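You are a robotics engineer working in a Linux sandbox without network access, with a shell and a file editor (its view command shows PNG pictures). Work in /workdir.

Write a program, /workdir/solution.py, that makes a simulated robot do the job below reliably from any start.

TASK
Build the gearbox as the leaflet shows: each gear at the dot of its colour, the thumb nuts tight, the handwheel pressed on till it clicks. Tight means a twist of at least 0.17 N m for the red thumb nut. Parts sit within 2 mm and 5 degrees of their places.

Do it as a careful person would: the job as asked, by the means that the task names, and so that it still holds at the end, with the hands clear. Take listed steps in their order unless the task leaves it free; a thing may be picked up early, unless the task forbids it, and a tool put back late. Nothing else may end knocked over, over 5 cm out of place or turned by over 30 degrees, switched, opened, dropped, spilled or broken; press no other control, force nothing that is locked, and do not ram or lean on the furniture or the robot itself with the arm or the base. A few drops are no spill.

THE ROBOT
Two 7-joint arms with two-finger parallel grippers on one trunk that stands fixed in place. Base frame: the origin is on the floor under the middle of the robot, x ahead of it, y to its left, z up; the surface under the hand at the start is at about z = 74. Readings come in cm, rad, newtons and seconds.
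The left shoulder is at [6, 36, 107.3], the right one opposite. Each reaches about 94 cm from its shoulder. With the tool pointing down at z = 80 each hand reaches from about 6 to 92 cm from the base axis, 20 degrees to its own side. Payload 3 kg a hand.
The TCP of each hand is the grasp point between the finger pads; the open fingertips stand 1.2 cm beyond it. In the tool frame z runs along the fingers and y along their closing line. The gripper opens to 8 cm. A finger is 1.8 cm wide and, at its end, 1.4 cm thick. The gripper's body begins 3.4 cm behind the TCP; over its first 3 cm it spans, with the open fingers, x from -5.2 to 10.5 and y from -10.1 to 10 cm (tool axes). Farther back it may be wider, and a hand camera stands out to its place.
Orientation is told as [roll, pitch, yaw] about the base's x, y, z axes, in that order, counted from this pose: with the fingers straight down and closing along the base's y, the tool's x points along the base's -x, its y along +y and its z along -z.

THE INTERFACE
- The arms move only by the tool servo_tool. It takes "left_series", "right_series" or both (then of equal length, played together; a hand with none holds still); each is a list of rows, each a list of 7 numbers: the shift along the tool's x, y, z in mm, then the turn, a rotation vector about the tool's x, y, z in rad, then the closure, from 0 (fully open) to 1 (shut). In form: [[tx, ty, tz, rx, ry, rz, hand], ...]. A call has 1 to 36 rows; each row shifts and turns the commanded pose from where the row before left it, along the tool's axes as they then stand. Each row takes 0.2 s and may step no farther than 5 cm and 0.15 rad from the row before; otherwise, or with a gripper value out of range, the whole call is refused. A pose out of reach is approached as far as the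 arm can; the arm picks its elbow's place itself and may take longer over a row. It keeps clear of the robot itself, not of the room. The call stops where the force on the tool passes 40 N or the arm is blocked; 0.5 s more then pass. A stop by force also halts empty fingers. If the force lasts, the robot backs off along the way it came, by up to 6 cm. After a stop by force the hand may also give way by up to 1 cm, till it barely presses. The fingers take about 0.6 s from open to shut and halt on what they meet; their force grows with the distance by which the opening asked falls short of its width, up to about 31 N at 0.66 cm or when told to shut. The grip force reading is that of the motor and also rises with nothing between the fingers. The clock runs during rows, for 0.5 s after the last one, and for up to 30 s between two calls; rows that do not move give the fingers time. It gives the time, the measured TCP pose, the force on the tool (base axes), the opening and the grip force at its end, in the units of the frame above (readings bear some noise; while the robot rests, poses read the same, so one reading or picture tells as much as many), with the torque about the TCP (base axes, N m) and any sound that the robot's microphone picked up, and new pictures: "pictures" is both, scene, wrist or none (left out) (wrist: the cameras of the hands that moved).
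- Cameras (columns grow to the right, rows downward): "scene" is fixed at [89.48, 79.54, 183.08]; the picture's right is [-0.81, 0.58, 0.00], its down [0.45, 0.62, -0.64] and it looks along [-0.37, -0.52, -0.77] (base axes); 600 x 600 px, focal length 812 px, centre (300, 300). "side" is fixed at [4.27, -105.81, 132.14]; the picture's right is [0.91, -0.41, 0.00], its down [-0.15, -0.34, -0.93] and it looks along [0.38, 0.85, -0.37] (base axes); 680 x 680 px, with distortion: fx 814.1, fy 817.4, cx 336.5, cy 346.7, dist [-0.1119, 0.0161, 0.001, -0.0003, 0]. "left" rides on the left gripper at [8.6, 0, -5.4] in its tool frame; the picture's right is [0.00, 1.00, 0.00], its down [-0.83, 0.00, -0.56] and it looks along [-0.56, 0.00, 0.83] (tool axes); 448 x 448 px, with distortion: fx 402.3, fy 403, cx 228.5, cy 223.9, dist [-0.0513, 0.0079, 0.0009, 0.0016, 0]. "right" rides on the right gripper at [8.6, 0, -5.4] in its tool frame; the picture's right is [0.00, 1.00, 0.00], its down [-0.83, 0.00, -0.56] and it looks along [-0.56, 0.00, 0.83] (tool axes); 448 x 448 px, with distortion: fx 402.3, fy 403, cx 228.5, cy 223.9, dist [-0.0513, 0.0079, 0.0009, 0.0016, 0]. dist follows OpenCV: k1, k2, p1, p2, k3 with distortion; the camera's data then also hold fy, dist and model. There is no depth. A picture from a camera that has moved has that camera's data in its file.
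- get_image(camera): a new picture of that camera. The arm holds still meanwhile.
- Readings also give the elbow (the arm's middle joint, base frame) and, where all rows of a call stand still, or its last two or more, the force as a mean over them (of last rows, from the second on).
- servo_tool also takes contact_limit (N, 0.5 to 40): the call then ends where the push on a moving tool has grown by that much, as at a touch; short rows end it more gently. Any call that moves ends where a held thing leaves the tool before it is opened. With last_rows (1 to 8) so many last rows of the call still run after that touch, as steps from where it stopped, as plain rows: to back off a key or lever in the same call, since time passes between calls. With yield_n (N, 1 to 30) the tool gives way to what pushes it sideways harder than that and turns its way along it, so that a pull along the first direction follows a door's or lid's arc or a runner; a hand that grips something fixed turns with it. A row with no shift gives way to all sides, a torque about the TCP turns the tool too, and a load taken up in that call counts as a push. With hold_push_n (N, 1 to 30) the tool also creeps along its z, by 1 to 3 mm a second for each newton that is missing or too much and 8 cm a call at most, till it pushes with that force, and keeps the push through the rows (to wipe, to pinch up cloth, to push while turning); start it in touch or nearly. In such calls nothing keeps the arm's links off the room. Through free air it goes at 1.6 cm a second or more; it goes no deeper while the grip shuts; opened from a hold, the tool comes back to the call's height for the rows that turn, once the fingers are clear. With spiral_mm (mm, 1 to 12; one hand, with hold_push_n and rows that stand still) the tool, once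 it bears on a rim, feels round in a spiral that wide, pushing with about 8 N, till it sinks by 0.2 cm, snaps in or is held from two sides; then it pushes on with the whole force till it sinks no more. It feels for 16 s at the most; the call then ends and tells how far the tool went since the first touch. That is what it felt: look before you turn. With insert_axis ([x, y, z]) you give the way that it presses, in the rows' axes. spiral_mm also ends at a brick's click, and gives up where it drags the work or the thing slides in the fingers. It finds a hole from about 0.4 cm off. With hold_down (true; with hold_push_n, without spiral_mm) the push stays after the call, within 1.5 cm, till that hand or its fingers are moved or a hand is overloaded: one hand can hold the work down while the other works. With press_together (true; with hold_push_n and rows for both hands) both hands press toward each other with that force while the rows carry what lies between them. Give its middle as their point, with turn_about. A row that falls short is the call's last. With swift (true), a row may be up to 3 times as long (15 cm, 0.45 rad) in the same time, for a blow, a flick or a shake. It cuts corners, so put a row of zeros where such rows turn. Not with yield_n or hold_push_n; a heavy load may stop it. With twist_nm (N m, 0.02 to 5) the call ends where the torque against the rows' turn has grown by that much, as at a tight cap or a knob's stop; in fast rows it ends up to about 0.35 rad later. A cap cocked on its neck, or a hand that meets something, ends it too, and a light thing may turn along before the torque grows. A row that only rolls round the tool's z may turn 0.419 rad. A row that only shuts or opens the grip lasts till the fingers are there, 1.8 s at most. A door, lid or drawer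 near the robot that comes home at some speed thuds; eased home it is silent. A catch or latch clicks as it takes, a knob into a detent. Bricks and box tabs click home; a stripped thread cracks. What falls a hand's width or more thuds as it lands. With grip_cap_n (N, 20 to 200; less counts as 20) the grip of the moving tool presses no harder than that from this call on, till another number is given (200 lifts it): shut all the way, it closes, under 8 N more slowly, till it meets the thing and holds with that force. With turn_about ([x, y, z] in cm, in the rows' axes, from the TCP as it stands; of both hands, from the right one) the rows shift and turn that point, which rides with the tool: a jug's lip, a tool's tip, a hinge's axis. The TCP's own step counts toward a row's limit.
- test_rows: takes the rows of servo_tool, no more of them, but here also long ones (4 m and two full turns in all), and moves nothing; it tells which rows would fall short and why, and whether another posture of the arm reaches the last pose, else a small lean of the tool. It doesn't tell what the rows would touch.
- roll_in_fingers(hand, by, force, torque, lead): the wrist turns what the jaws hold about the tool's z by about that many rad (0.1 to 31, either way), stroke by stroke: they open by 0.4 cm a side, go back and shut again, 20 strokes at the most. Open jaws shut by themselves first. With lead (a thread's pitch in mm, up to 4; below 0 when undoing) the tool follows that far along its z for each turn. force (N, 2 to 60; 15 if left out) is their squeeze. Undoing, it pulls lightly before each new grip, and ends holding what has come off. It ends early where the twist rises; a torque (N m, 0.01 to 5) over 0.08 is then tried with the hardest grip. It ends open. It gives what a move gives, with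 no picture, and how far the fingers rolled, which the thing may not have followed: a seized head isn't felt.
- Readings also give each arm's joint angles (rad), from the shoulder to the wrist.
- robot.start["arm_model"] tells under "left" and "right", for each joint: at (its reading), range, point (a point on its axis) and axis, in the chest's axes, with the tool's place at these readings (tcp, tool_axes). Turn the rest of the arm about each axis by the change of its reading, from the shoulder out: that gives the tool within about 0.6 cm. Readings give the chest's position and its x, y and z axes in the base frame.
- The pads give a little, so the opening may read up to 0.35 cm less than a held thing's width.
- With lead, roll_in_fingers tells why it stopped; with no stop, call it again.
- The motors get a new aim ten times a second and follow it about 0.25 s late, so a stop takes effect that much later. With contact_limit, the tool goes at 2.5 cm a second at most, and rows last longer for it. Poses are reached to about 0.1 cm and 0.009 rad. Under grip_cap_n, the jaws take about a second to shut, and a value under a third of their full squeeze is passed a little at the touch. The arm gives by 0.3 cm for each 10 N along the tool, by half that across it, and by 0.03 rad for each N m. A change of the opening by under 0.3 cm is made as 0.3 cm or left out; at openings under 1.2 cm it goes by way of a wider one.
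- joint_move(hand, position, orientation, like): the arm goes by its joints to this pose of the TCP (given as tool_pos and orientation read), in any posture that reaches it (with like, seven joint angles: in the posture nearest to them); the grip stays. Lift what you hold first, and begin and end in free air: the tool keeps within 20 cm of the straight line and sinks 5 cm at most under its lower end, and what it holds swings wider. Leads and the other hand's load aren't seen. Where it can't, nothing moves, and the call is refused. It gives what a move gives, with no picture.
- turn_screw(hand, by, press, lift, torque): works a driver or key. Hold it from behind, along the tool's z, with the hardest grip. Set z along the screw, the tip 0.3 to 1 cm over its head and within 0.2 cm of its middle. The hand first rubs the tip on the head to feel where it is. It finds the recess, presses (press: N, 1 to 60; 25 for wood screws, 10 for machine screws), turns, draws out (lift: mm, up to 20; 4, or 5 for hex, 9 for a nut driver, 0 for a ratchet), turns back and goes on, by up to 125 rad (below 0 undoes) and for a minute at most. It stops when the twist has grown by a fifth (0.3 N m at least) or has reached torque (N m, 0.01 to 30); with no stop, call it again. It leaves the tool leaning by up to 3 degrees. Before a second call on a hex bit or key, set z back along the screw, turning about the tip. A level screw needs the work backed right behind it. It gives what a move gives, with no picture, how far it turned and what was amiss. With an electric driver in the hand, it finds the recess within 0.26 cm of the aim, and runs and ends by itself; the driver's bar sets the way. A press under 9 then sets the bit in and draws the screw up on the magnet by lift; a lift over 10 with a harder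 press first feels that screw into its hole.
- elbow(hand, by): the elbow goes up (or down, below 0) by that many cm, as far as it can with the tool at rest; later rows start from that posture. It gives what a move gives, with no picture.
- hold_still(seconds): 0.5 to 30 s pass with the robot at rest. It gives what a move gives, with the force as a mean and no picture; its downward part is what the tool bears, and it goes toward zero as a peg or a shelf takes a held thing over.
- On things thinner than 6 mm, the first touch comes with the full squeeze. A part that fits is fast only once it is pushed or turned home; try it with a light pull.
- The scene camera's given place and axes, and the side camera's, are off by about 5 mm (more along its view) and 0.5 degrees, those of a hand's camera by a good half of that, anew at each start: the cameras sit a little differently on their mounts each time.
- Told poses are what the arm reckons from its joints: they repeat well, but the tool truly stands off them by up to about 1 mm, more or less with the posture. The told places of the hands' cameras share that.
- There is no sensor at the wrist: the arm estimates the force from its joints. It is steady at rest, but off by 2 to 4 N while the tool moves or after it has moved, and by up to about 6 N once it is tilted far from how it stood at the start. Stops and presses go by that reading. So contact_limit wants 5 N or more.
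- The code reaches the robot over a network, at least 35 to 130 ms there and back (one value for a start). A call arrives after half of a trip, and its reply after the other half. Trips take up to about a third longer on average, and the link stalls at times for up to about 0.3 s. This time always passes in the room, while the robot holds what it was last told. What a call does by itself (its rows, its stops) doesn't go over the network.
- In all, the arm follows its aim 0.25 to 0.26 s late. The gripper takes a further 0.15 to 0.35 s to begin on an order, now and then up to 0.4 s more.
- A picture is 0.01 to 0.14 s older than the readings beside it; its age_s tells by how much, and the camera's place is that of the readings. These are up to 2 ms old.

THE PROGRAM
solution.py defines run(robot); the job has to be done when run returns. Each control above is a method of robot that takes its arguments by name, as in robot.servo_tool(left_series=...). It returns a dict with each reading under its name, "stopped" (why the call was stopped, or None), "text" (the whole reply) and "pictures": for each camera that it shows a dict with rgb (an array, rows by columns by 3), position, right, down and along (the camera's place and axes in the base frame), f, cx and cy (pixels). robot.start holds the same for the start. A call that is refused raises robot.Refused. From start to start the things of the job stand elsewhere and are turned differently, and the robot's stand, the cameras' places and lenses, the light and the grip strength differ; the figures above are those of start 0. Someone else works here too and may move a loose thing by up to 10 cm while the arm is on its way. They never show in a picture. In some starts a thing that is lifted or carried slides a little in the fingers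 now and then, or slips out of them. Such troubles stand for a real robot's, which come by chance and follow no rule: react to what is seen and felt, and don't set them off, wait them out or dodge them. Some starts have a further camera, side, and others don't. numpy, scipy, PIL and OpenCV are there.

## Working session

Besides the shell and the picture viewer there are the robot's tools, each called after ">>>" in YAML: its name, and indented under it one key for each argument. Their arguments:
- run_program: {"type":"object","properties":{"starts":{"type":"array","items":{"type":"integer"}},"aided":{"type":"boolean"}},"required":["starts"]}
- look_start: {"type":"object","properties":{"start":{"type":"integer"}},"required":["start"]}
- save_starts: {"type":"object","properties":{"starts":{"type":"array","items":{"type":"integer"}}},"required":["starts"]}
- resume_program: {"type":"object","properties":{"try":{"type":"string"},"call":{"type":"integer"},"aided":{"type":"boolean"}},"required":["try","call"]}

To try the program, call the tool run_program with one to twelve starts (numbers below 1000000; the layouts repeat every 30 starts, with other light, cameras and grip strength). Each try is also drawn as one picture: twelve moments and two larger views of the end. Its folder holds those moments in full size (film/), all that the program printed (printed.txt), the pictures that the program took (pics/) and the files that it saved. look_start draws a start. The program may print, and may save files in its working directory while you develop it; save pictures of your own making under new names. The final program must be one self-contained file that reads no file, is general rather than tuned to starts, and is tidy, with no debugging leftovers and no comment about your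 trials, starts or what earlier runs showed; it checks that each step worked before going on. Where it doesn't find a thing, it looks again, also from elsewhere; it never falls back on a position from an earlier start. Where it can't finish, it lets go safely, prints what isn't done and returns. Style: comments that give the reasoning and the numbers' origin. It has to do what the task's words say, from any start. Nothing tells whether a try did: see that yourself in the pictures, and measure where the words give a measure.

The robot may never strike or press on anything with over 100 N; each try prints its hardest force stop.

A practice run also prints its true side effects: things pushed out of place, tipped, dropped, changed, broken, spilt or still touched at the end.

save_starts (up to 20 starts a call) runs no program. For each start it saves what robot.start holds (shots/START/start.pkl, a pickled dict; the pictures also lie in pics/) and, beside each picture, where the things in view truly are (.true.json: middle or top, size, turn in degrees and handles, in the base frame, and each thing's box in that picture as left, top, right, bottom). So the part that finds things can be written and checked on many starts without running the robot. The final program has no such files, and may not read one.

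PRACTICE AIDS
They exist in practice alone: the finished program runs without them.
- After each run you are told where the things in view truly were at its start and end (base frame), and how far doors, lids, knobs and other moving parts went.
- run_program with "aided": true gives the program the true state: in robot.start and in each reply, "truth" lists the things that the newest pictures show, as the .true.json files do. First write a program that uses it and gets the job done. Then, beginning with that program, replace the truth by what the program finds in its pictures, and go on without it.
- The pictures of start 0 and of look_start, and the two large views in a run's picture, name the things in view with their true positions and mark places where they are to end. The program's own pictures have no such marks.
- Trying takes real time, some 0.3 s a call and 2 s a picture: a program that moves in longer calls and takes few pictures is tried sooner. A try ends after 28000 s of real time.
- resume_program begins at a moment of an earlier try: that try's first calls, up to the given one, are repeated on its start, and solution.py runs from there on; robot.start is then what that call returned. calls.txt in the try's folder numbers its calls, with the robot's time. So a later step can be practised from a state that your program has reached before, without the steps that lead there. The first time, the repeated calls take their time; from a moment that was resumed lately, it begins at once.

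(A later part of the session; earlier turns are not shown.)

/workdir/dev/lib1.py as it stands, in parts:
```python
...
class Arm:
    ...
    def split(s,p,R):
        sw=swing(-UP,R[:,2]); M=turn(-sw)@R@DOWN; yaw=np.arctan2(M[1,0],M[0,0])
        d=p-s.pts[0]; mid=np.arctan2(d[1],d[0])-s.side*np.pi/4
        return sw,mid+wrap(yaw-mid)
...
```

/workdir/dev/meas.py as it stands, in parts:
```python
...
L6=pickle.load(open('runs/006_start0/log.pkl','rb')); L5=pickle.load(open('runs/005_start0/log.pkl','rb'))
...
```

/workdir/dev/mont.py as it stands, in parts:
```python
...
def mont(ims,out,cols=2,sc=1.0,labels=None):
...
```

View /workdir/v/a.png

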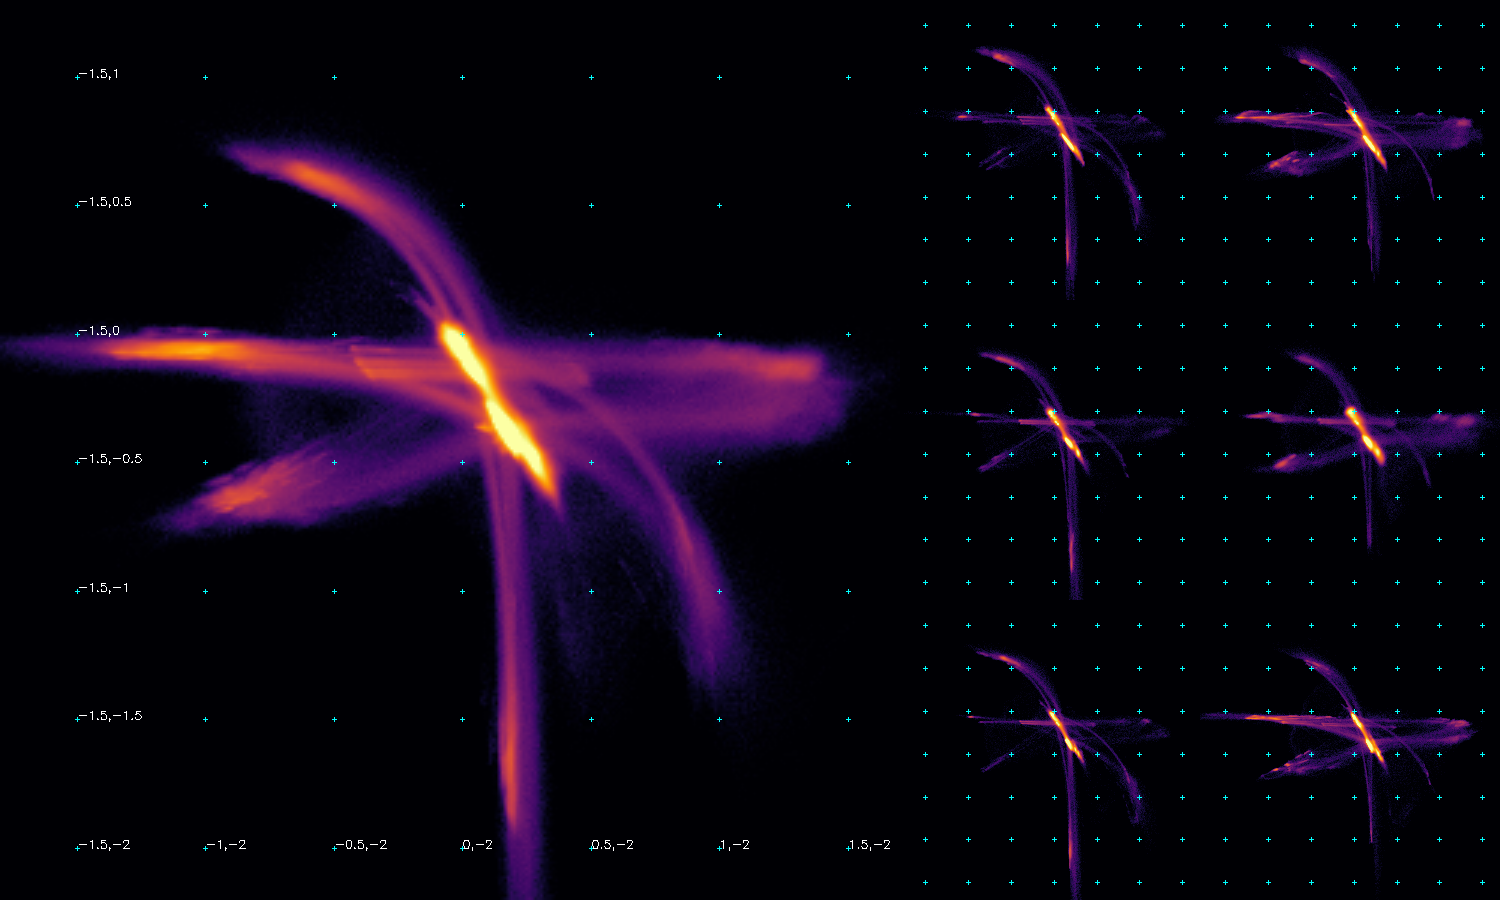

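```bash
cd /workdir; ls; ls src dev runs; cat src/00_head.py; cat dev/lib1.py
```

```text
dev
pics
runs
shots
solution.py
src
start0
v
dev:
cal0.py
lib0.py
lib1.py
meas.py
mont.py
t.py

runs:
003_start0
004_start0
005_start0
006_start0
007_start11
007_start12
007_start16
007_start17
007_start2
007_start20
007_start22
007_start23
007_start26
007_start27
007_start3
007_start6

src:
00_head.py
"""Builds the rewinder gearbox in the order of its leaflet.

Bearings into the base; blue, yellow and orange gear; spacers; top plate; bearings into
the plate; thumb nuts; handwheel. Everything is found with the two hand cameras, by
fitting the parts' outlines to the pictures. Each part is looked at before the grasp, in
the fingers, and again where it was put.

Lengths are in cm, angles in rad and forces in N, all in the base frame. A pose is a
4 x 4 matrix. The parts' sizes were measured in calibrated close-up pictures.
"""
from functools import cached_property
from itertools import combinations, product

import cv2
import numpy as np
from scipy.optimize import least_squares
from scipy.spatial.transform import Rotation

# ---------------------------------------------------------------- geometry

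EX, EY, UP = np.eye(3)
DOWN = np.diag([-1.0, 1.0, -1.0])  # the tool's axes at orientation [0, 0, 0]
BENCH_Z = 74.0  # as told for the surface; the base's dots correct it for each arm
rad = np.radians
norm = np.linalg.norm


def turn(vector):
    return cv2.Rodrigues(np.asarray(vector, float))[0]


def turn_of(matrix):
    return Rotation.from_matrix(matrix).as_rotvec()


def swing(a, b):
    """The smallest turn, as a vector, that takes the direction a into b."""
    axis = np.cross(a, b)
    if norm(axis) < 1e-9:
        return np.zeros(3) if a @ b > 0 else np.pi * unit(np.cross(a, [0.6, 0.8, 0.1]))
    return unit(axis) * np.arctan2(norm(axis), a @ b)


def unit(v):
    return v / np.maximum(norm(v, axis=-1, keepdims=True), 1e-12)


def wrap(angle, period=2 * np.pi):
    return (angle + period / 2) % period - period / 2


def heading(v):
    return np.arctan2(v[1], v[0])


def pose(place=(0, 0, 0), axes=None):
    T = np.eye(4)
    T[:3, 3] = place
    if axes is not None:
        T[:3, :3] = axes
    return T


def upright(place, yaw=0.0):
    return pose(place, turn(UP * yaw))


def inverse(T):
    return pose(-T[:3, :3].T @ T[:3, 3], T[:3, :3].T)


def apply(T, points):
    return np.asarray(points, float) @ T[:3, :3].T + T[:3, 3]


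def raised(T, height):
    return pose(UP * height) @ T


def lean_of(T):
    """Angle between a pose's z axis and the vertical."""
    return np.arccos(np.clip(T[2, 2], -1, 1))


def circle(radius, count=40, centre=(0, 0)):
    a = np.arange(count) * 2 * np.pi / count
    return np.c_[np.cos(a), np.sin(a)] * radius + centre

import numpy as np, cv2, pickle, time, os
from scipy.spatial.transform import Rotation as Rot
DOWN=np.diag([-1.,1.,-1.]); UP=np.array([0,0,1.])
def turn(v): return cv2.Rodrigues(np.asarray(v,float))[0]
def turn_of(R): return Rot.from_matrix(R).as_rotvec()
def R_of(o): return Rot.from_euler('xyz',o).as_matrix()@DOWN
def o_of(R): return Rot.from_matrix(R@DOWN).as_euler('xyz')
def Rdown(yaw=0,pitch=0,roll=0): return R_of(np.radians([roll,pitch,yaw]))
def wrap(a): return (a+np.pi)%(2*np.pi)-np.pi
def swing(a,b):
    c=np.cross(a,b); n=np.linalg.norm(c)
    return c*0 if n<1e-9 else c/n*np.arctan2(n,a@b)
class Arm:
    def __init__(s,bot,name):
        s.b=bot; s.name=name; s.side=1 if name=='left' else -1; s.cl=0
        m=bot.r.start['arm_model'][name]; c=np.array(bot.r.start['chest position'])
        s.at=np.array(m['at']); s.lim=np.array(m['range']); s.pts=np.array(m['point'])+c; s.ax=np.array(m['axis']); s.ax/=np.linalg.norm(s.ax,axis=1)[:,None]
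        s.tcp=np.array(m['tcp'])+c; s.axes=np.array(m['tool_axes']).T
    @property
    def p(s): return np.array(s.b.st[s.name+'_tool_pos'])
    @property
    def R(s): return R_of(s.b.st[s.name+'_orientation'])
    @property
    def q(s): return np.array(s.b.st[s.name+'_joint angles'])
    @property
    def F(s): return np.array(s.b.st[s.name+'_wrist_force'])
    @property
    def w(s): return s.b.st[s.name+'_grip_width']
    def fk(s,q):
        R=np.eye(3); t=np.zeros(3); P=[];A=[]
        for i in range(7):
            P.append(R@s.pts[i]+t); A.append(R@s.ax[i])
            Q=turn(s.ax[i]*(q[i]-s.at[i])); t=t+R@(s.pts[i]-Q@s.pts[i]); R=R@Q
        return R@s.tcp+t,R@s.axes,np.array(P),np.array(A)
    def split(s,p,R):
        sw=swing(-UP,R[:,2]); M=turn(-sw)@R@DOWN; yaw=np.arctan2(M[1,0],M[0,0])
        d=p-s.pts[0]; mid=np.arctan2(d[1],d[0])-s.side*np.pi/4
        return sw,mid+wrap(yaw-mid)
    def ik(s,p,R):
        p=np.array(p,float); sw,yaw=s.split(p,R); d=p-s.pts[0]; az=np.arctan2(d[1],d[0])
        q=np.array([-s.side*az,0.4,0,1.8,0,0.94,s.side*(yaw-az)])
        for it in range(40):
            t,M,P,A=s.fk(q); e=np.r_[(p-t)/50,turn_of(R@M.T)]
            if np.abs(e).max()<1e-4: return q
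            J=np.vstack([np.cross(A,t-P).T/50,A.T]); J[:,2]=0
            dq=np.linalg.solve(J.T@J+1e-4*np.eye(7),J.T@e); q=q+dq*min(1,0.4/np.abs(dq).max())
    def rows(s,p,R,cl=None,step=4.0,p0=None,R0=None):
        p0=s.p if p0 is None else p0; R0=s.R if R0 is None else R0; p=np.array(p,float)
        (s0,y0),(s1,y1)=s.split(p0,R0),s.split(p,R)
        n=max(1,int(np.ceil(max(np.linalg.norm(p-p0)/step,(abs(y1-y0)+np.linalg.norm(s1-s0))/0.14))))
        cl=s.cl if cl is None else cl; s.cl=cl; out=[]; pa,Ra=p0,R0
        for i in range(1,n+1):
            u=i/n; pb=p0+(p-p0)*u; Rb=turn(s0+(s1-s0)*u)@turn(UP*(y0+(y1-y0)*u))@DOWN
            out.append([float(x) for x in list(10*Ra.T@(pb-pa))+list(turn_of(Ra.T@Rb))+[cl]]); pa,Ra=pb,Rb
        return out
    def servo(s,rows,**kw):
        for i in range(0,len(rows),36):
            s.b.st=s.b.r.servo_tool(**{s.name+'_series':rows[i:i+36]},**kw)
        return s.b.st
    def go(s,p,R,cl=None,step=4.0,**kw):
        st=s.servo(s.rows(p,R,cl,step),**kw)
        if st['stopped']: print('STOPPED',st['stopped'])
        return st
    def straighten(s):
        q=s.ik(s.p,s.R)
        if q is not None:
            s.b.st=s.b.r.joint_move(hand=s.name,position=list(s.p),orientation=list(o_of(s.R)),like=[float(x) for x in q])
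    def snap(s,tag):
        pic=s.b.r.get_image(camera=s.name)['pictures'][s.name]
        s.b.log.append(dict(tag=tag,hand=s.name,pic=pic,p=s.p,R=s.R,q=s.q,w=s.w)); return pic
    def show(s,tag=''):
        print(tag,s.b.st['time_s'],s.p,s.b.st[s.name+'_orientation'],'F',s.F,'T',s.b.st[s.name+'_ft_torque'],'w',s.w,s.b.st[s.name+'_grasp_force'],s.b.st['stopped'] or '',' | '.join(l for l in s.b.st['text'].split('\n') if not l.startswith(('left_','right_','chest','time_s')) and 'joints allow' not in l))
class Bot:
    def __init__(s,robot):
        s.r=robot; s.st=robot.start; s.log=[]; s.L=Arm(s,'left'); s.R=Arm(s,'right')
    def save(s): pickle.dump(s.log,open('log.pkl','wb'))
def look_at(p,d,az,el):
    R=Rdown(az,el-55.9)
    along=R@np.array([-0.561,0,0.828]); cam=np.array(p)-d*along
    return cam-R@np.array([8.6,0,-5.4]),R
def jump(A,p,R):
    q=A.ik(p,R)
    if q is None or (q<A.lim[:,0]+0.03).any() or (q>A.lim[:,1]-0.03).any(): print('no ik',A.name,np.round(p),q); return False
    try: A.b.st=A.b.r.joint_move(hand=A.name,position=[float(x) for x in p],orientation=[float(x) for x in o_of(R)],like=[float(x) for x in q])
    except A.b.r.Refused as e: print('refused',e); return False
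    if A.b.st['stopped']: A.show('STOP')
    return True
def cam_pose(cam,az,el):
    R=Rdown(az,el-55.9); return np.array(cam)-R@np.array([8.6,0,-5.4]),R
```

```bash
cd /workdir; cat dev/cal0.py; cat dev/meas.py; cat dev/mont.py; cat solution.py
```

```text
import pickle,cv2,numpy as np,sys
sys.path.insert(0,'dev')
from lib1 import *
from scipy.optimize import least_squares
def project(pic,P,C=None,Rc=None):
    C=pic['position'] if C is None else C
    Rc=np.array([pic['right'],pic['down'],pic['along']]) if Rc is None else Rc
    X=(np.asarray(P)-C)@Rc.T; x=X[...,0]/X[...,2]; y=X[...,1]/X[...,2]
    k1,k2,p1,p2,k3=pic['dist']; r=x*x+y*y; g=1+k1*r+k2*r*r
    return np.stack([pic['f']*(x*g+2*p1*x*y+p2*(r+2*x*x))+pic['cx'],pic['fy']*(y*g+p1*(r+2*y*y)+2*p2*x*y)+pic['cy']],-1)
def corrected(pic,x):
    Rc=np.array([pic['right'],pic['down'],pic['along']])
    return pic['position']+x[:3]@Rc, turn(x[3:6]).T@Rc
def dots(pic,P):
    im=pic['rgb'].astype(float); out=[]
    for k,uv in enumerate(project(pic,P)):
        d=np.linalg.norm(P[k]-pic['position']); r=0.4*403/d; W=int(r+12)
        for it in range(2):
            u,v=np.round(uv).astype(int)
            if min(u,v)<W or max(u,v)>447-W: uv=np.array([np.nan]*2); break
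            roi=im[v-W:v+W+1,u-W:u+W+1]
            s=[roi[...,2]-roi[...,0],roi[...,1]-roi[...,2],roi[...,0]-roi[...,1]][k]
            n,lab,st,cen=cv2.connectedComponentsWithStats((s>0.6*np.sort(s.ravel())[-20]).astype(np.uint8))
            j=1+np.argmin(np.linalg.norm(cen[1:]-W,axis=1)); m=cv2.dilate((lab==j).astype(np.uint8),np.ones((5,5)))
            a=np.clip((s/np.median(s[lab==j])-0.3)/0.4,0,1)*m
            yy,xx=np.mgrid[-W:W+1,-W:W+1]; uv=np.array([u+(a*xx).sum()/a.sum(),v+(a*yy).sum()/a.sum()])
        out.append(uv)
    return np.array(out)
def calibrate(V,P0,show=True):
    D=[dots(v['pic'],P0) for v in V]
    def res(x):
        r=np.array([project(v['pic'],x[6:15].reshape(3,3),*corrected(v['pic'],x))-d for v,d in zip(V,D)])
        return np.nan_to_num(r).ravel()
    s=least_squares(res,np.r_[np.zeros(6),P0.ravel()],loss='soft_l1',f_scale=0.5)
    if show:
        print('cam',s.x[:3].round(3),np.degrees(s.x[3:6]).round(3)); print(s.x[6:].reshape(3,3).round(3)); print(res(s.x).reshape(-1,6).round(2))
        print('sd',np.sqrt(np.diag(np.linalg.inv(s.jac.T@s.jac))*0.3**2).round(3)[:9])
    return s.x
if __name__=='__main__':
    log=pickle.load(open('runs/005_start0/log.pkl','rb'))
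    P0=np.array([[66.5,9.6,76.0],[66.5,5.8,76.0],[66.5,2.0,76.0]])
    for h in ('right','left'):
        V=[v for v in log if v['tag']=='cal' and v['hand']==h]
        x=calibrate(V,P0); np.save(f'v/cal005_{h}.npy',x)
        for v in V[:3]:
            pic=v['pic']; print(((pic['position']-v['p'])@v['R']).round(3),(np.array([pic['right'],pic['down'],pic['along']])@v['R']).round(4).ravel())
import sys,pickle; sys.path.insert(0,'dev')
exec(open('src/00_head.py').read())
from mont import mont
from cal0 import dots,project
N=np.array([[0,1,0],[-0.8274,0,-0.5616],[-0.5616,0,0.8274]])
CAL={'right':([0.042,-0.258,-0.297],[-0.15,0.33,-0.23]),'left':([0.067,0.043,-0.357],[-0.18,0.39,0.39])}
def fix(v):
    t,r=CAL[v['hand']]; Rc=N@v['R'].T; pic=dict(v['pic'])
    pic['position']=v['p']+v['R']@[8.6,0,-5.4]+np.array(t)@Rc
    pic['right'],pic['down'],pic['along']=turn(rad(r)).T@Rc
    return pic
L6=pickle.load(open('runs/006_start0/log.pkl','rb')); L5=pickle.load(open('runs/005_start0/log.pkl','rb'))
def views(tag,L=L6): return [fix(v) for v in L if v['tag']==tag]
def plane(pic,o,a,b,ra,rb,s=80,grid=0.5,gain=1.2):
    A,B=np.meshgrid(np.arange(ra[0],ra[1],1/s),np.arange(rb[1],rb[0],-1/s))
    uv=project(pic,np.array(o)+A[...,None]*a+B[...,None]*b).astype(np.float32)
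    im=cv2.remap(pic['rgb'][:,:,::-1],uv[...,0],uv[...,1],cv2.INTER_CUBIC); im=np.clip(im*gain,0,255).astype(np.uint8)
    if grid:
        for x in np.arange(np.ceil(ra[0]/grid)*grid,ra[1],grid):
            for y in np.arange(np.ceil(rb[0]/grid)*grid,rb[1],grid):
                u,v=int(round((x-ra[0])*s)),int(round((rb[1]-y)*s)); whole=abs(x-round(x))+abs(y-round(y))<1e-6
                cv2.drawMarker(im,(u,v),(255,255,0) if whole else (0,0,0),cv2.MARKER_CROSS,7 if whole else 3)
                if whole and abs(x-np.ceil(ra[0]))<1e-6: cv2.putText(im,'%g'%y,(2,v-3),0,0.4,(255,255,255))
                if whole and abs(y-np.ceil(rb[0]))<1e-6: cv2.putText(im,'%g'%x,(u+2,im.shape[0]-4),0,0.4,(255,255,255))
    return im
def side(pic,c,ra,rb,**k):
    d=unit((np.array(c)-pic['position'])*[1,1,0]); return plane(pic,c,np.cross(d,UP),UP,ra,rb,**k)
import sys,cv2,numpy as np
def mont(ims,out,cols=2,sc=1.0,labels=None):
    ims=[cv2.resize(i,None,fx=sc,fy=sc,interpolation=cv2.INTER_CUBIC if sc>1 else cv2.INTER_AREA) for i in ims]
    H=max(i.shape[0] for i in ims);W=max(i.shape[1] for i in ims)
    rows=(len(ims)+cols-1)//cols
    M=np.zeros((rows*H,cols*W,3),np.uint8)
    for k,i in enumerate(ims):
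        if labels: cv2.putText(i,str(labels[k]),(4,16),0,0.5,(0,255,255),1)
        M[k//cols*H:k//cols*H+i.shape[0],k%cols*W:k%cols*W+i.shape[1]]=i
    cv2.imwrite(out,M)
if __name__=='__main__':
    out,cols,sc,rot=sys.argv[1],int(sys.argv[2]),float(sys.argv[3]),int(sys.argv[4])
    ims=[cv2.imread(f) for f in sys.argv[5:]]
    if rot: ims=[i[::-1,::-1].copy() for i in ims]
    mont(ims,out,cols,sc,[f.split('/')[-1][:-4] for f in sys.argv[5:]])
import numpy as np, cv2, pickle, time, os
from scipy.spatial.transform import Rotation as Rot
DOWN=np.diag([-1.,1.,-1.]); UP=np.array([0,0,1.])
def turn(v): return cv2.Rodrigues(np.asarray(v,float))[0]
def turn_of(R): return Rot.from_matrix(R).as_rotvec()
def R_of(o): return Rot.from_euler('xyz',o).as_matrix()@DOWN
def o_of(R): return Rot.from_matrix(R@DOWN).as_euler('xyz')
def Rdown(yaw=0,pitch=0,roll=0): return R_of(np.radians([roll,pitch,yaw]))
def wrap(a): return (a+np.pi)%(2*np.pi)-np.pi
def swing(a,b):
    c=np.cross(a,b); n=np.linalg.norm(c)
    return c*0 if n<1e-9 else c/n*np.arctan2(n,a@b)
class Arm:
    def __init__(s,bot,name):
        s.b=bot; s.name=name; s.side=1 if name=='left' else -1; s.cl=0
        m=bot.r.start['arm_model'][name]; c=np.array(bot.r.start['chest position'])
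        s.at=np.array(m['at']); s.lim=np.array(m['range']); s.pts=np.array(m['point'])+c; s.ax=np.array(m['axis']); s.ax/=np.linalg.norm(s.ax,axis=1)[:,None]
        s.tcp=np.array(m['tcp'])+c; s.axes=np.array(m['tool_axes']).T
    @property
    def p(s): return np.array(s.b.st[s.name+'_tool_pos'])
    @property
    def R(s): return R_of(s.b.st[s.name+'_orientation'])
    @property
    def q(s): return np.array(s.b.st[s.name+'_joint angles'])
    @property
    def F(s): return np.array(s.b.st[s.name+'_wrist_force'])
    @property
    def w(s): return s.b.st[s.name+'_grip_width']
    def fk(s,q):
        R=np.eye(3); t=np.zeros(3); P=[];A=[]
        for i in range(7):
            P.append(R@s.pts[i]+t); A.append(R@s.ax[i])
            Q=turn(s.ax[i]*(q[i]-s.at[i])); t=t+R@(s.pts[i]-Q@s.pts[i]); R=R@Q
        return R@s.tcp+t,R@s.axes,np.array(P),np.array(A)
    def split(s,p,R):
        sw=swing(-UP,R[:,2]); M=turn(-sw)@R@DOWN; yaw=np.arctan2(M[1,0],M[0,0])
        d=p-s.pts[0]; mid=np.arctan2(d[1],d[0])-s.side*np.pi/4
        return sw,mid+wrap(yaw-mid)
    def ik(s,p,R):
        p=np.array(p,float); sw,yaw=s.split(p,R); d=p-s.pts[0]; az=np.arctan2(d[1],d[0])
        q=np.array([-s.side*az,0.4,0,1.8,0,0.94,s.side*(yaw-az)])
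        for it in range(40):
            t,M,P,A=s.fk(q); e=np.r_[(p-t)/50,turn_of(R@M.T)]
            if np.abs(e).max()<1e-4: return q
            J=np.vstack([np.cross(A,t-P).T/50,A.T]); J[:,2]=0
            dq=np.linalg.solve(J.T@J+1e-4*np.eye(7),J.T@e); q=q+dq*min(1,0.4/np.abs(dq).max())
    def rows(s,p,R,cl=None,step=4.0,p0=None,R0=None):
        p0=s.p if p0 is None else p0; R0=s.R if R0 is None else R0; p=np.array(p,float)
        (s0,y0),(s1,y1)=s.split(p0,R0),s.split(p,R)
        n=max(1,int(np.ceil(max(np.linalg.norm(p-p0)/step,(abs(y1-y0)+np.linalg.norm(s1-s0))/0.14))))
        cl=s.cl if cl is None else cl; s.cl=cl; out=[]; pa,Ra=p0,R0
        for i in range(1,n+1):
            u=i/n; pb=p0+(p-p0)*u; Rb=turn(s0+(s1-s0)*u)@turn(UP*(y0+(y1-y0)*u))@DOWN
            out.append([float(x) for x in list(10*Ra.T@(pb-pa))+list(turn_of(Ra.T@Rb))+[cl]]); pa,Ra=pb,Rb
        return out
    def servo(s,rows,**kw):
        for i in range(0,len(rows),36):
            s.b.st=s.b.r.servo_tool(**{s.name+'_series':rows[i:i+36]},**kw)
        return s.b.st
    def go(s,p,R,cl=None,step=4.0,**kw):
        st=s.servo(s.rows(p,R,cl,step),**kw)
        if st['stopped']: print('STOPPED',st['stopped'])
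        return st
    def straighten(s):
        q=s.ik(s.p,s.R)
        if q is not None:
            s.b.st=s.b.r.joint_move(hand=s.name,position=list(s.p),orientation=list(o_of(s.R)),like=[float(x) for x in q])
    def snap(s,tag):
        pic=s.b.r.get_image(camera=s.name)['pictures'][s.name]
        s.b.log.append(dict(tag=tag,hand=s.name,pic=pic,p=s.p,R=s.R,q=s.q,w=s.w)); return pic
    def show(s,tag=''):
        print(tag,s.b.st['time_s'],s.p,s.b.st[s.name+'_orientation'],'F',s.F,'T',s.b.st[s.name+'_ft_torque'],'w',s.w,s.b.st[s.name+'_grasp_force'],s.b.st['stopped'] or '',' | '.join(l for l in s.b.st['text'].split('\n') if not l.startswith(('left_','right_','chest','time_s')) and 'joints allow' not in l))
class Bot:
    def __init__(s,robot):
        s.r=robot; s.st=robot.start; s.log=[]; s.L=Arm(s,'left'); s.R=Arm(s,'right')
    def save(s): pickle.dump(s.log,open('log.pkl','wb'))
def look_at(p,d,az,el):
    R=Rdown(az,el-55.9)
    along=R@np.array([-0.561,0,0.828]); cam=np.array(p)-d*along
    return cam-R@np.array([8.6,0,-5.4]),R
def jump(A,p,R):
    q=A.ik(p,R)
    if q is None or (q<A.lim[:,0]+0.03).any() or (q>A.lim[:,1]-0.03).any(): print('no ik',A.name,np.round(p),q); return False
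    try: A.b.st=A.b.r.joint_move(hand=A.name,position=[float(x) for x in p],orientation=[float(x) for x in o_of(R)],like=[float(x) for x in q])
    except A.b.r.Refused as e: print('refused',e); return False
    if A.b.st['stopped']: A.show('STOP')
    return True
def cam_pose(cam,az,el):
    R=Rdown(az,el-55.9); return np.array(cam)-R@np.array([8.6,0,-5.4]),R
def run(robot):
    b=Bot(robot); L,R=b.L,b.R
    T=robot.start['truth']; B=[t for t in T if t['name']=='gearbox base'][0]
    for A in (L,R): A.go(A.p*[1,1,0]+[0,0,108],Rdown(0))
    jump(R,[35,-50,108],Rdown(0))
    for A in (L,R):
        for x,y in ((26,46),(46,46),(46,25),(26,25),(26,4),(46,4)):
            if jump(A,*cam_pose([x,y*A.side+3,114],0,70)): A.snap('survey')
        c=np.array(B['centre'][:2]+[76.]); d=c-A.pts[0]; az=np.degrees(np.arctan2(d[1],d[0]))
        for a,el,dist,dx,dy in [(0,56,24,-4,4),(0,56,24,-4,-4),(0,56,32,3,0),(0,56,20,0,0),(0,36,24,0,0),(0,74,22,0,0),(-60,56,21,0,0),(70,56,21,0,0)]:
            if jump(A,*look_at(c+turn(UP*np.radians(az))@[dx,dy,0],dist,az-a*A.side,el)): A.snap('cal')
        for t in T:
            c=np.array(t['centre'])
            if (t['name'] in('orange pinion','yellow double gear','blue output gear'))==(A is L) and t['name'] not in ('gearbox base','ball bearing'):
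                d=c-A.pts[0]; az=np.degrees(np.arctan2(d[1],d[0]))
                jump(A,A.p*[1,1,0]+[0,0,92],A.R)
                for a in (-35,35):
                    if jump(A,*look_at(c,27 if 'plate' in t['name'] else 20,az+a,50)): A.snap(t['name'])
        jump(A,A.p*[1,1,0]+[0,0,100],A.R)
        jump(A,[35,50*A.side,108],Rdown(0))
    b.log.append(dict(tag='truth',hand=None,T=T,start=robot.start))
    b.save()
```

View /workdir/start0/pics/000_scene.png

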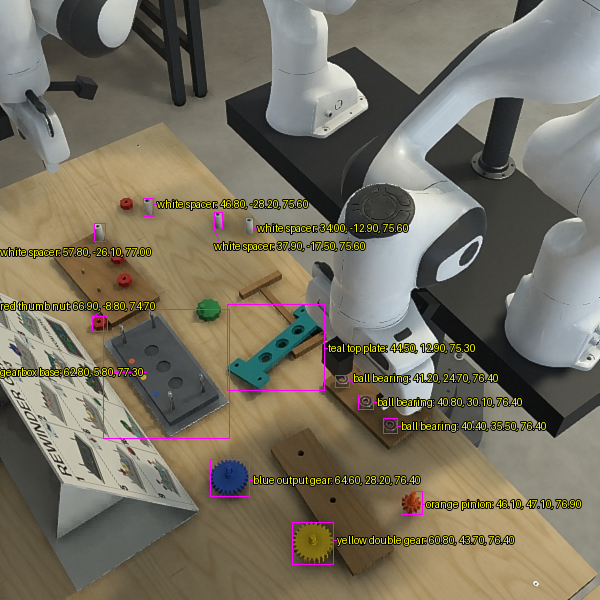

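```bash
cd /workdir; python - <<'E'
exec(open('dev/meas.py').read())
from collections import Counter
print(Counter((v['tag'],v['hand']) for v in L6)); print(Counter((v['tag'],v['hand']) for v in L5))
ims=[v['pic']['rgb'][:,:,::-1].copy() for v in L6 if v['tag']=='plate']+[v['pic']['rgb'][:,:,::-1].copy() for v in L5 if v['tag']=='wheel']
print(len(ims))
mont(ims[:9],'v/a.png',3,0.9)
import json
for t in json.load(open('shots/0/pics/000_scene.true.json')) if False else []: print(t)
E
ls shots/0 shots/0/pics; python -c "
import json,glob
d=json.load(open(glob.glob('/workdir/shots/0/pics/*scene.true.json')[0]))
for t in (d if isinstance(d,list) else d.get('things',d)): print(t)" | cut -c1-300
```

```text
Counter({('cal', 'right'): 26, ('cal', 'left'): 26, ('plate', 'right'): 5, ('stud', 'right'): 4, ('pocket', 'right'): 3, ('rest', 'right'): 3, ('board', 'right'): 3, ('leaf', 'right'): 3, ('gboard', 'left'): 3, ('leaf', 'left'): 3, ('yellow', 'left'): 2, ('blue', 'left'): 2, ('pinion', 'left'): 2, ('bboard', 'left'): 1})
Counter({('cal', 'right'): 13, ('cal', 'left'): 13, ('wheel', 'right'): 4, ('spacer', 'right'): 4, ('nut', 'right'): 4})
9
shots/0:
pics
start.pkl

shots/0/pics:
000_left.json
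000_left.png
000_left.true.json
000_right.json
000_right.png
000_right.true.json
000_scene.json
000_scene.png
000_scene.true.json
000_side.json
000_side.png
000_side.true.json
{'name': 'gearbox base', 'centre': [62.8, 5.8, 77.3], 'size': [22.0, 10.8, 6.6], 'yaw': 90.0, 'tilt': 0, 'foot_top_z': [74.0, 80.6], 'box': [103, 309, 229, 438]}
{'name': 'orange pinion', 'centre': [46.1, 47.1, 76.9], 'size': [2.8, 2.8, 5.8], 'yaw': -65.0, 'tilt': 0, 'foot_top_z': [74.0, 79.8], 'box': [401, 491, 422, 514]}
{'name': 'yellow double gear', 'centre': [60.8, 43.7, 76.4], 'size': [5.6, 5.6, 4.7], 'yaw': 93.0, 'tilt': 0, 'foot_top_z': [74.0, 78.7], 'box': [292, 522, 333, 564]}
{'name': 'blue output gear', 'centre': [64.6, 28.2, 76.4], 'size': [5.6, 5.6, 4.7], 'yaw': 32.0, 'tilt': 0, 'foot_top_z': [74.0, 78.7], 'box': [210, 459, 249, 496]}
{'name': 'ball bearing', 'centre': [40.4, 35.5, 76.4], 'size': [2.2, 2.2, 0.7], 'yaw': -86.0, 'tilt': 0, 'foot_top_z': [76.1, 76.8], 'box': [383, 418, 397, 433]}
{'name': 'ball bearing', 'centre': [40.8, 30.1, 76.4], 'size': [2.2, 2.2, 0.7], 'yaw': -86.0, 'tilt': 0, 'foot_top_z': [76.1, 76.8], 'box': [358, 395, 373, 409]}
{'name': 'ball bearing', 'centre': [41.2, 24.7, 76.4], 'size': [2.2, 2.2, 0.7], 'yaw': -86.0, 'tilt': 0, 'foot_top_z': [76.1, 76.8], 'box': [335, 375, 349, 387]}
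{'name': 'ball bearing', 'centre': [35.0, 35.1, 76.4], 'size': [2.2, 2.2, 0.7], 'yaw': -86.0, 'tilt': 0, 'foot_top_z': [76.1, 76.8]}
{'name': 'ball bearing', 'centre': [35.4, 29.7, 76.4], 'size': [2.2, 2.2, 0.7], 'yaw': -86.0, 'tilt': 0, 'foot_top_z': [76.1, 76.8]}
{'name': 'ball bearing', 'centre': [35.8, 24.3, 76.4], 'size': [2.2, 2.2, 0.7], 'yaw': -86.0, 'tilt': 0, 'foot_top_z': [76.1, 76.8]}
{'name': 'white spacer', 'centre': [46.8, -28.2, 75.6], 'size': [1.4, 1.4, 3.2], 'yaw': 173.0, 'tilt': 0, 'foot_top_z': [74.0, 77.2], 'box': [143, 198, 153, 216]}
{'name': 'white spacer', 'centre': [34.0, -12.9, 75.6], 'size': [1.4, 1.4, 3.2], 'yaw': 138.0, 'tilt': 0, 'foot_top_z': [74.0, 77.2], 'box': [245, 217, 253, 235]}
{'name': 'white spacer', 'centre': [37.9, -17.5, 75.6], 'size': [1.4, 1.4, 3.2], 'yaw': 160.0, 'tilt': 0, 'foot_top_z': [74.0, 77.2], 'box': [214, 212, 222, 229]}
{'name': 'white spacer', 'centre': [57.8, -26.1, 77.0], 'size': [1.4, 1.4, 3.2], 'yaw': -140.0, 'tilt': 0, 'foot_top_z': [75.4, 78.6], 'box': [94, 223, 105, 241]}
{'name': 'teal top plate', 'centre': [44.5, 12.9, 75.3], 'size': [18.4, 7.6, 0.7], 'yaw': -169.0, 'tilt': 14, 'foot_top_z': [74.0, 76.6], 'box': [227, 304, 324, 390]}
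{'name': 'red thumb nut', 'centre': [66.9, -8.8, 74.7], 'size': [2.4, 2.4, 1.5], 'yaw': 89.0, 'tilt': 0, 'foot_top_z': [74.0, 75.5], 'box': [92, 316, 107, 331]}
```

View /workdir/v/a.png

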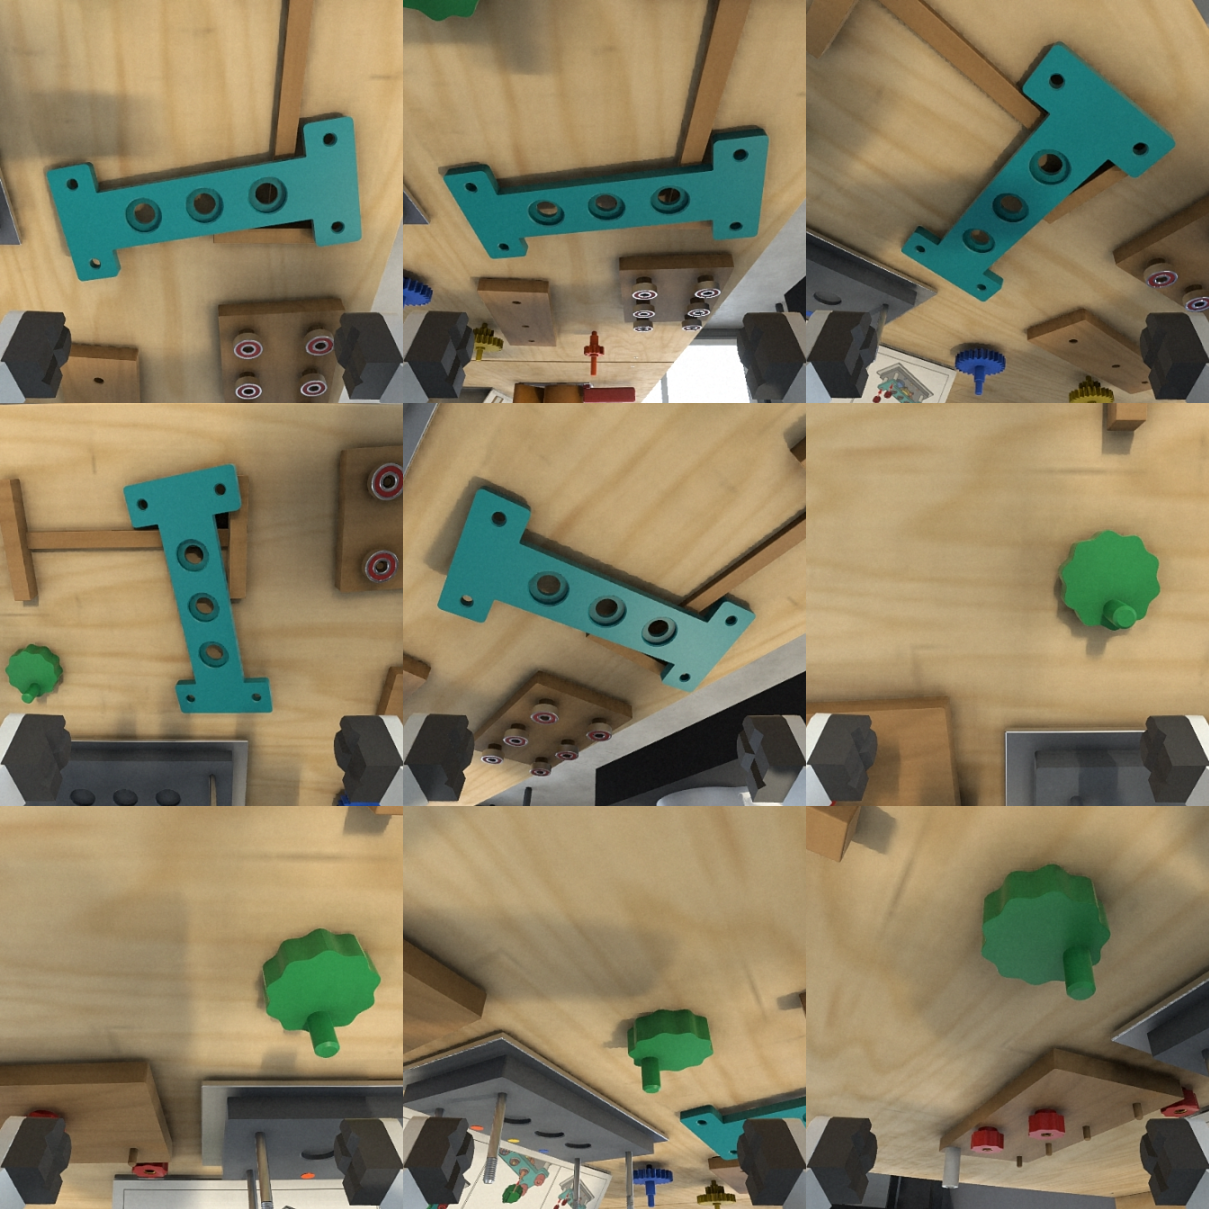

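```bash
cd /workdir; ls runs/004_start0/pics | grep png | tr '\n' ' '; python - <<'E'
import cv2,glob,sys
sys.path.insert(0,'dev')
from mont import mont
fs=sorted(glob.glob('runs/004_start0/pics/*.png'))
fs=[f for f in fs if 'left' in f or 'right' in f]
mont([cv2.imread(f) for f in fs[:20]],'v/a.png',5,0.55,[f.split('/')[-1] for f in fs[:20]])
E
```

```text
000_left.png 000_right.png 000_scene.png 000_side.png 006_left.png 008_left.png 014_left.png 016_left.png 022_left.png 024_left.png 032_right.png 035_right.png 037_right.png 039_right.png 041_right.png 044_right.png 046_right.png 048_right.png 051_right.png 053_right.png 056_right.png 058_right.png 060_right.png 062_right.png 064_right.png 067_right.png 070_right.png 072_right.png 074_right.png 077_right.png 079_right.png 081_right.png 084_right.png 087_right.png 089_right.png 091_right.png 093_right.png 098_left.png 100_left.png 103_left.png 105_left.png 109_left.png 111_left.png 113_left.png 116_left.png 119_left.png 121_left.png 124_left.png 126_left.png 129_left.png 132_left.png 134_left.png 136_left.png 
```

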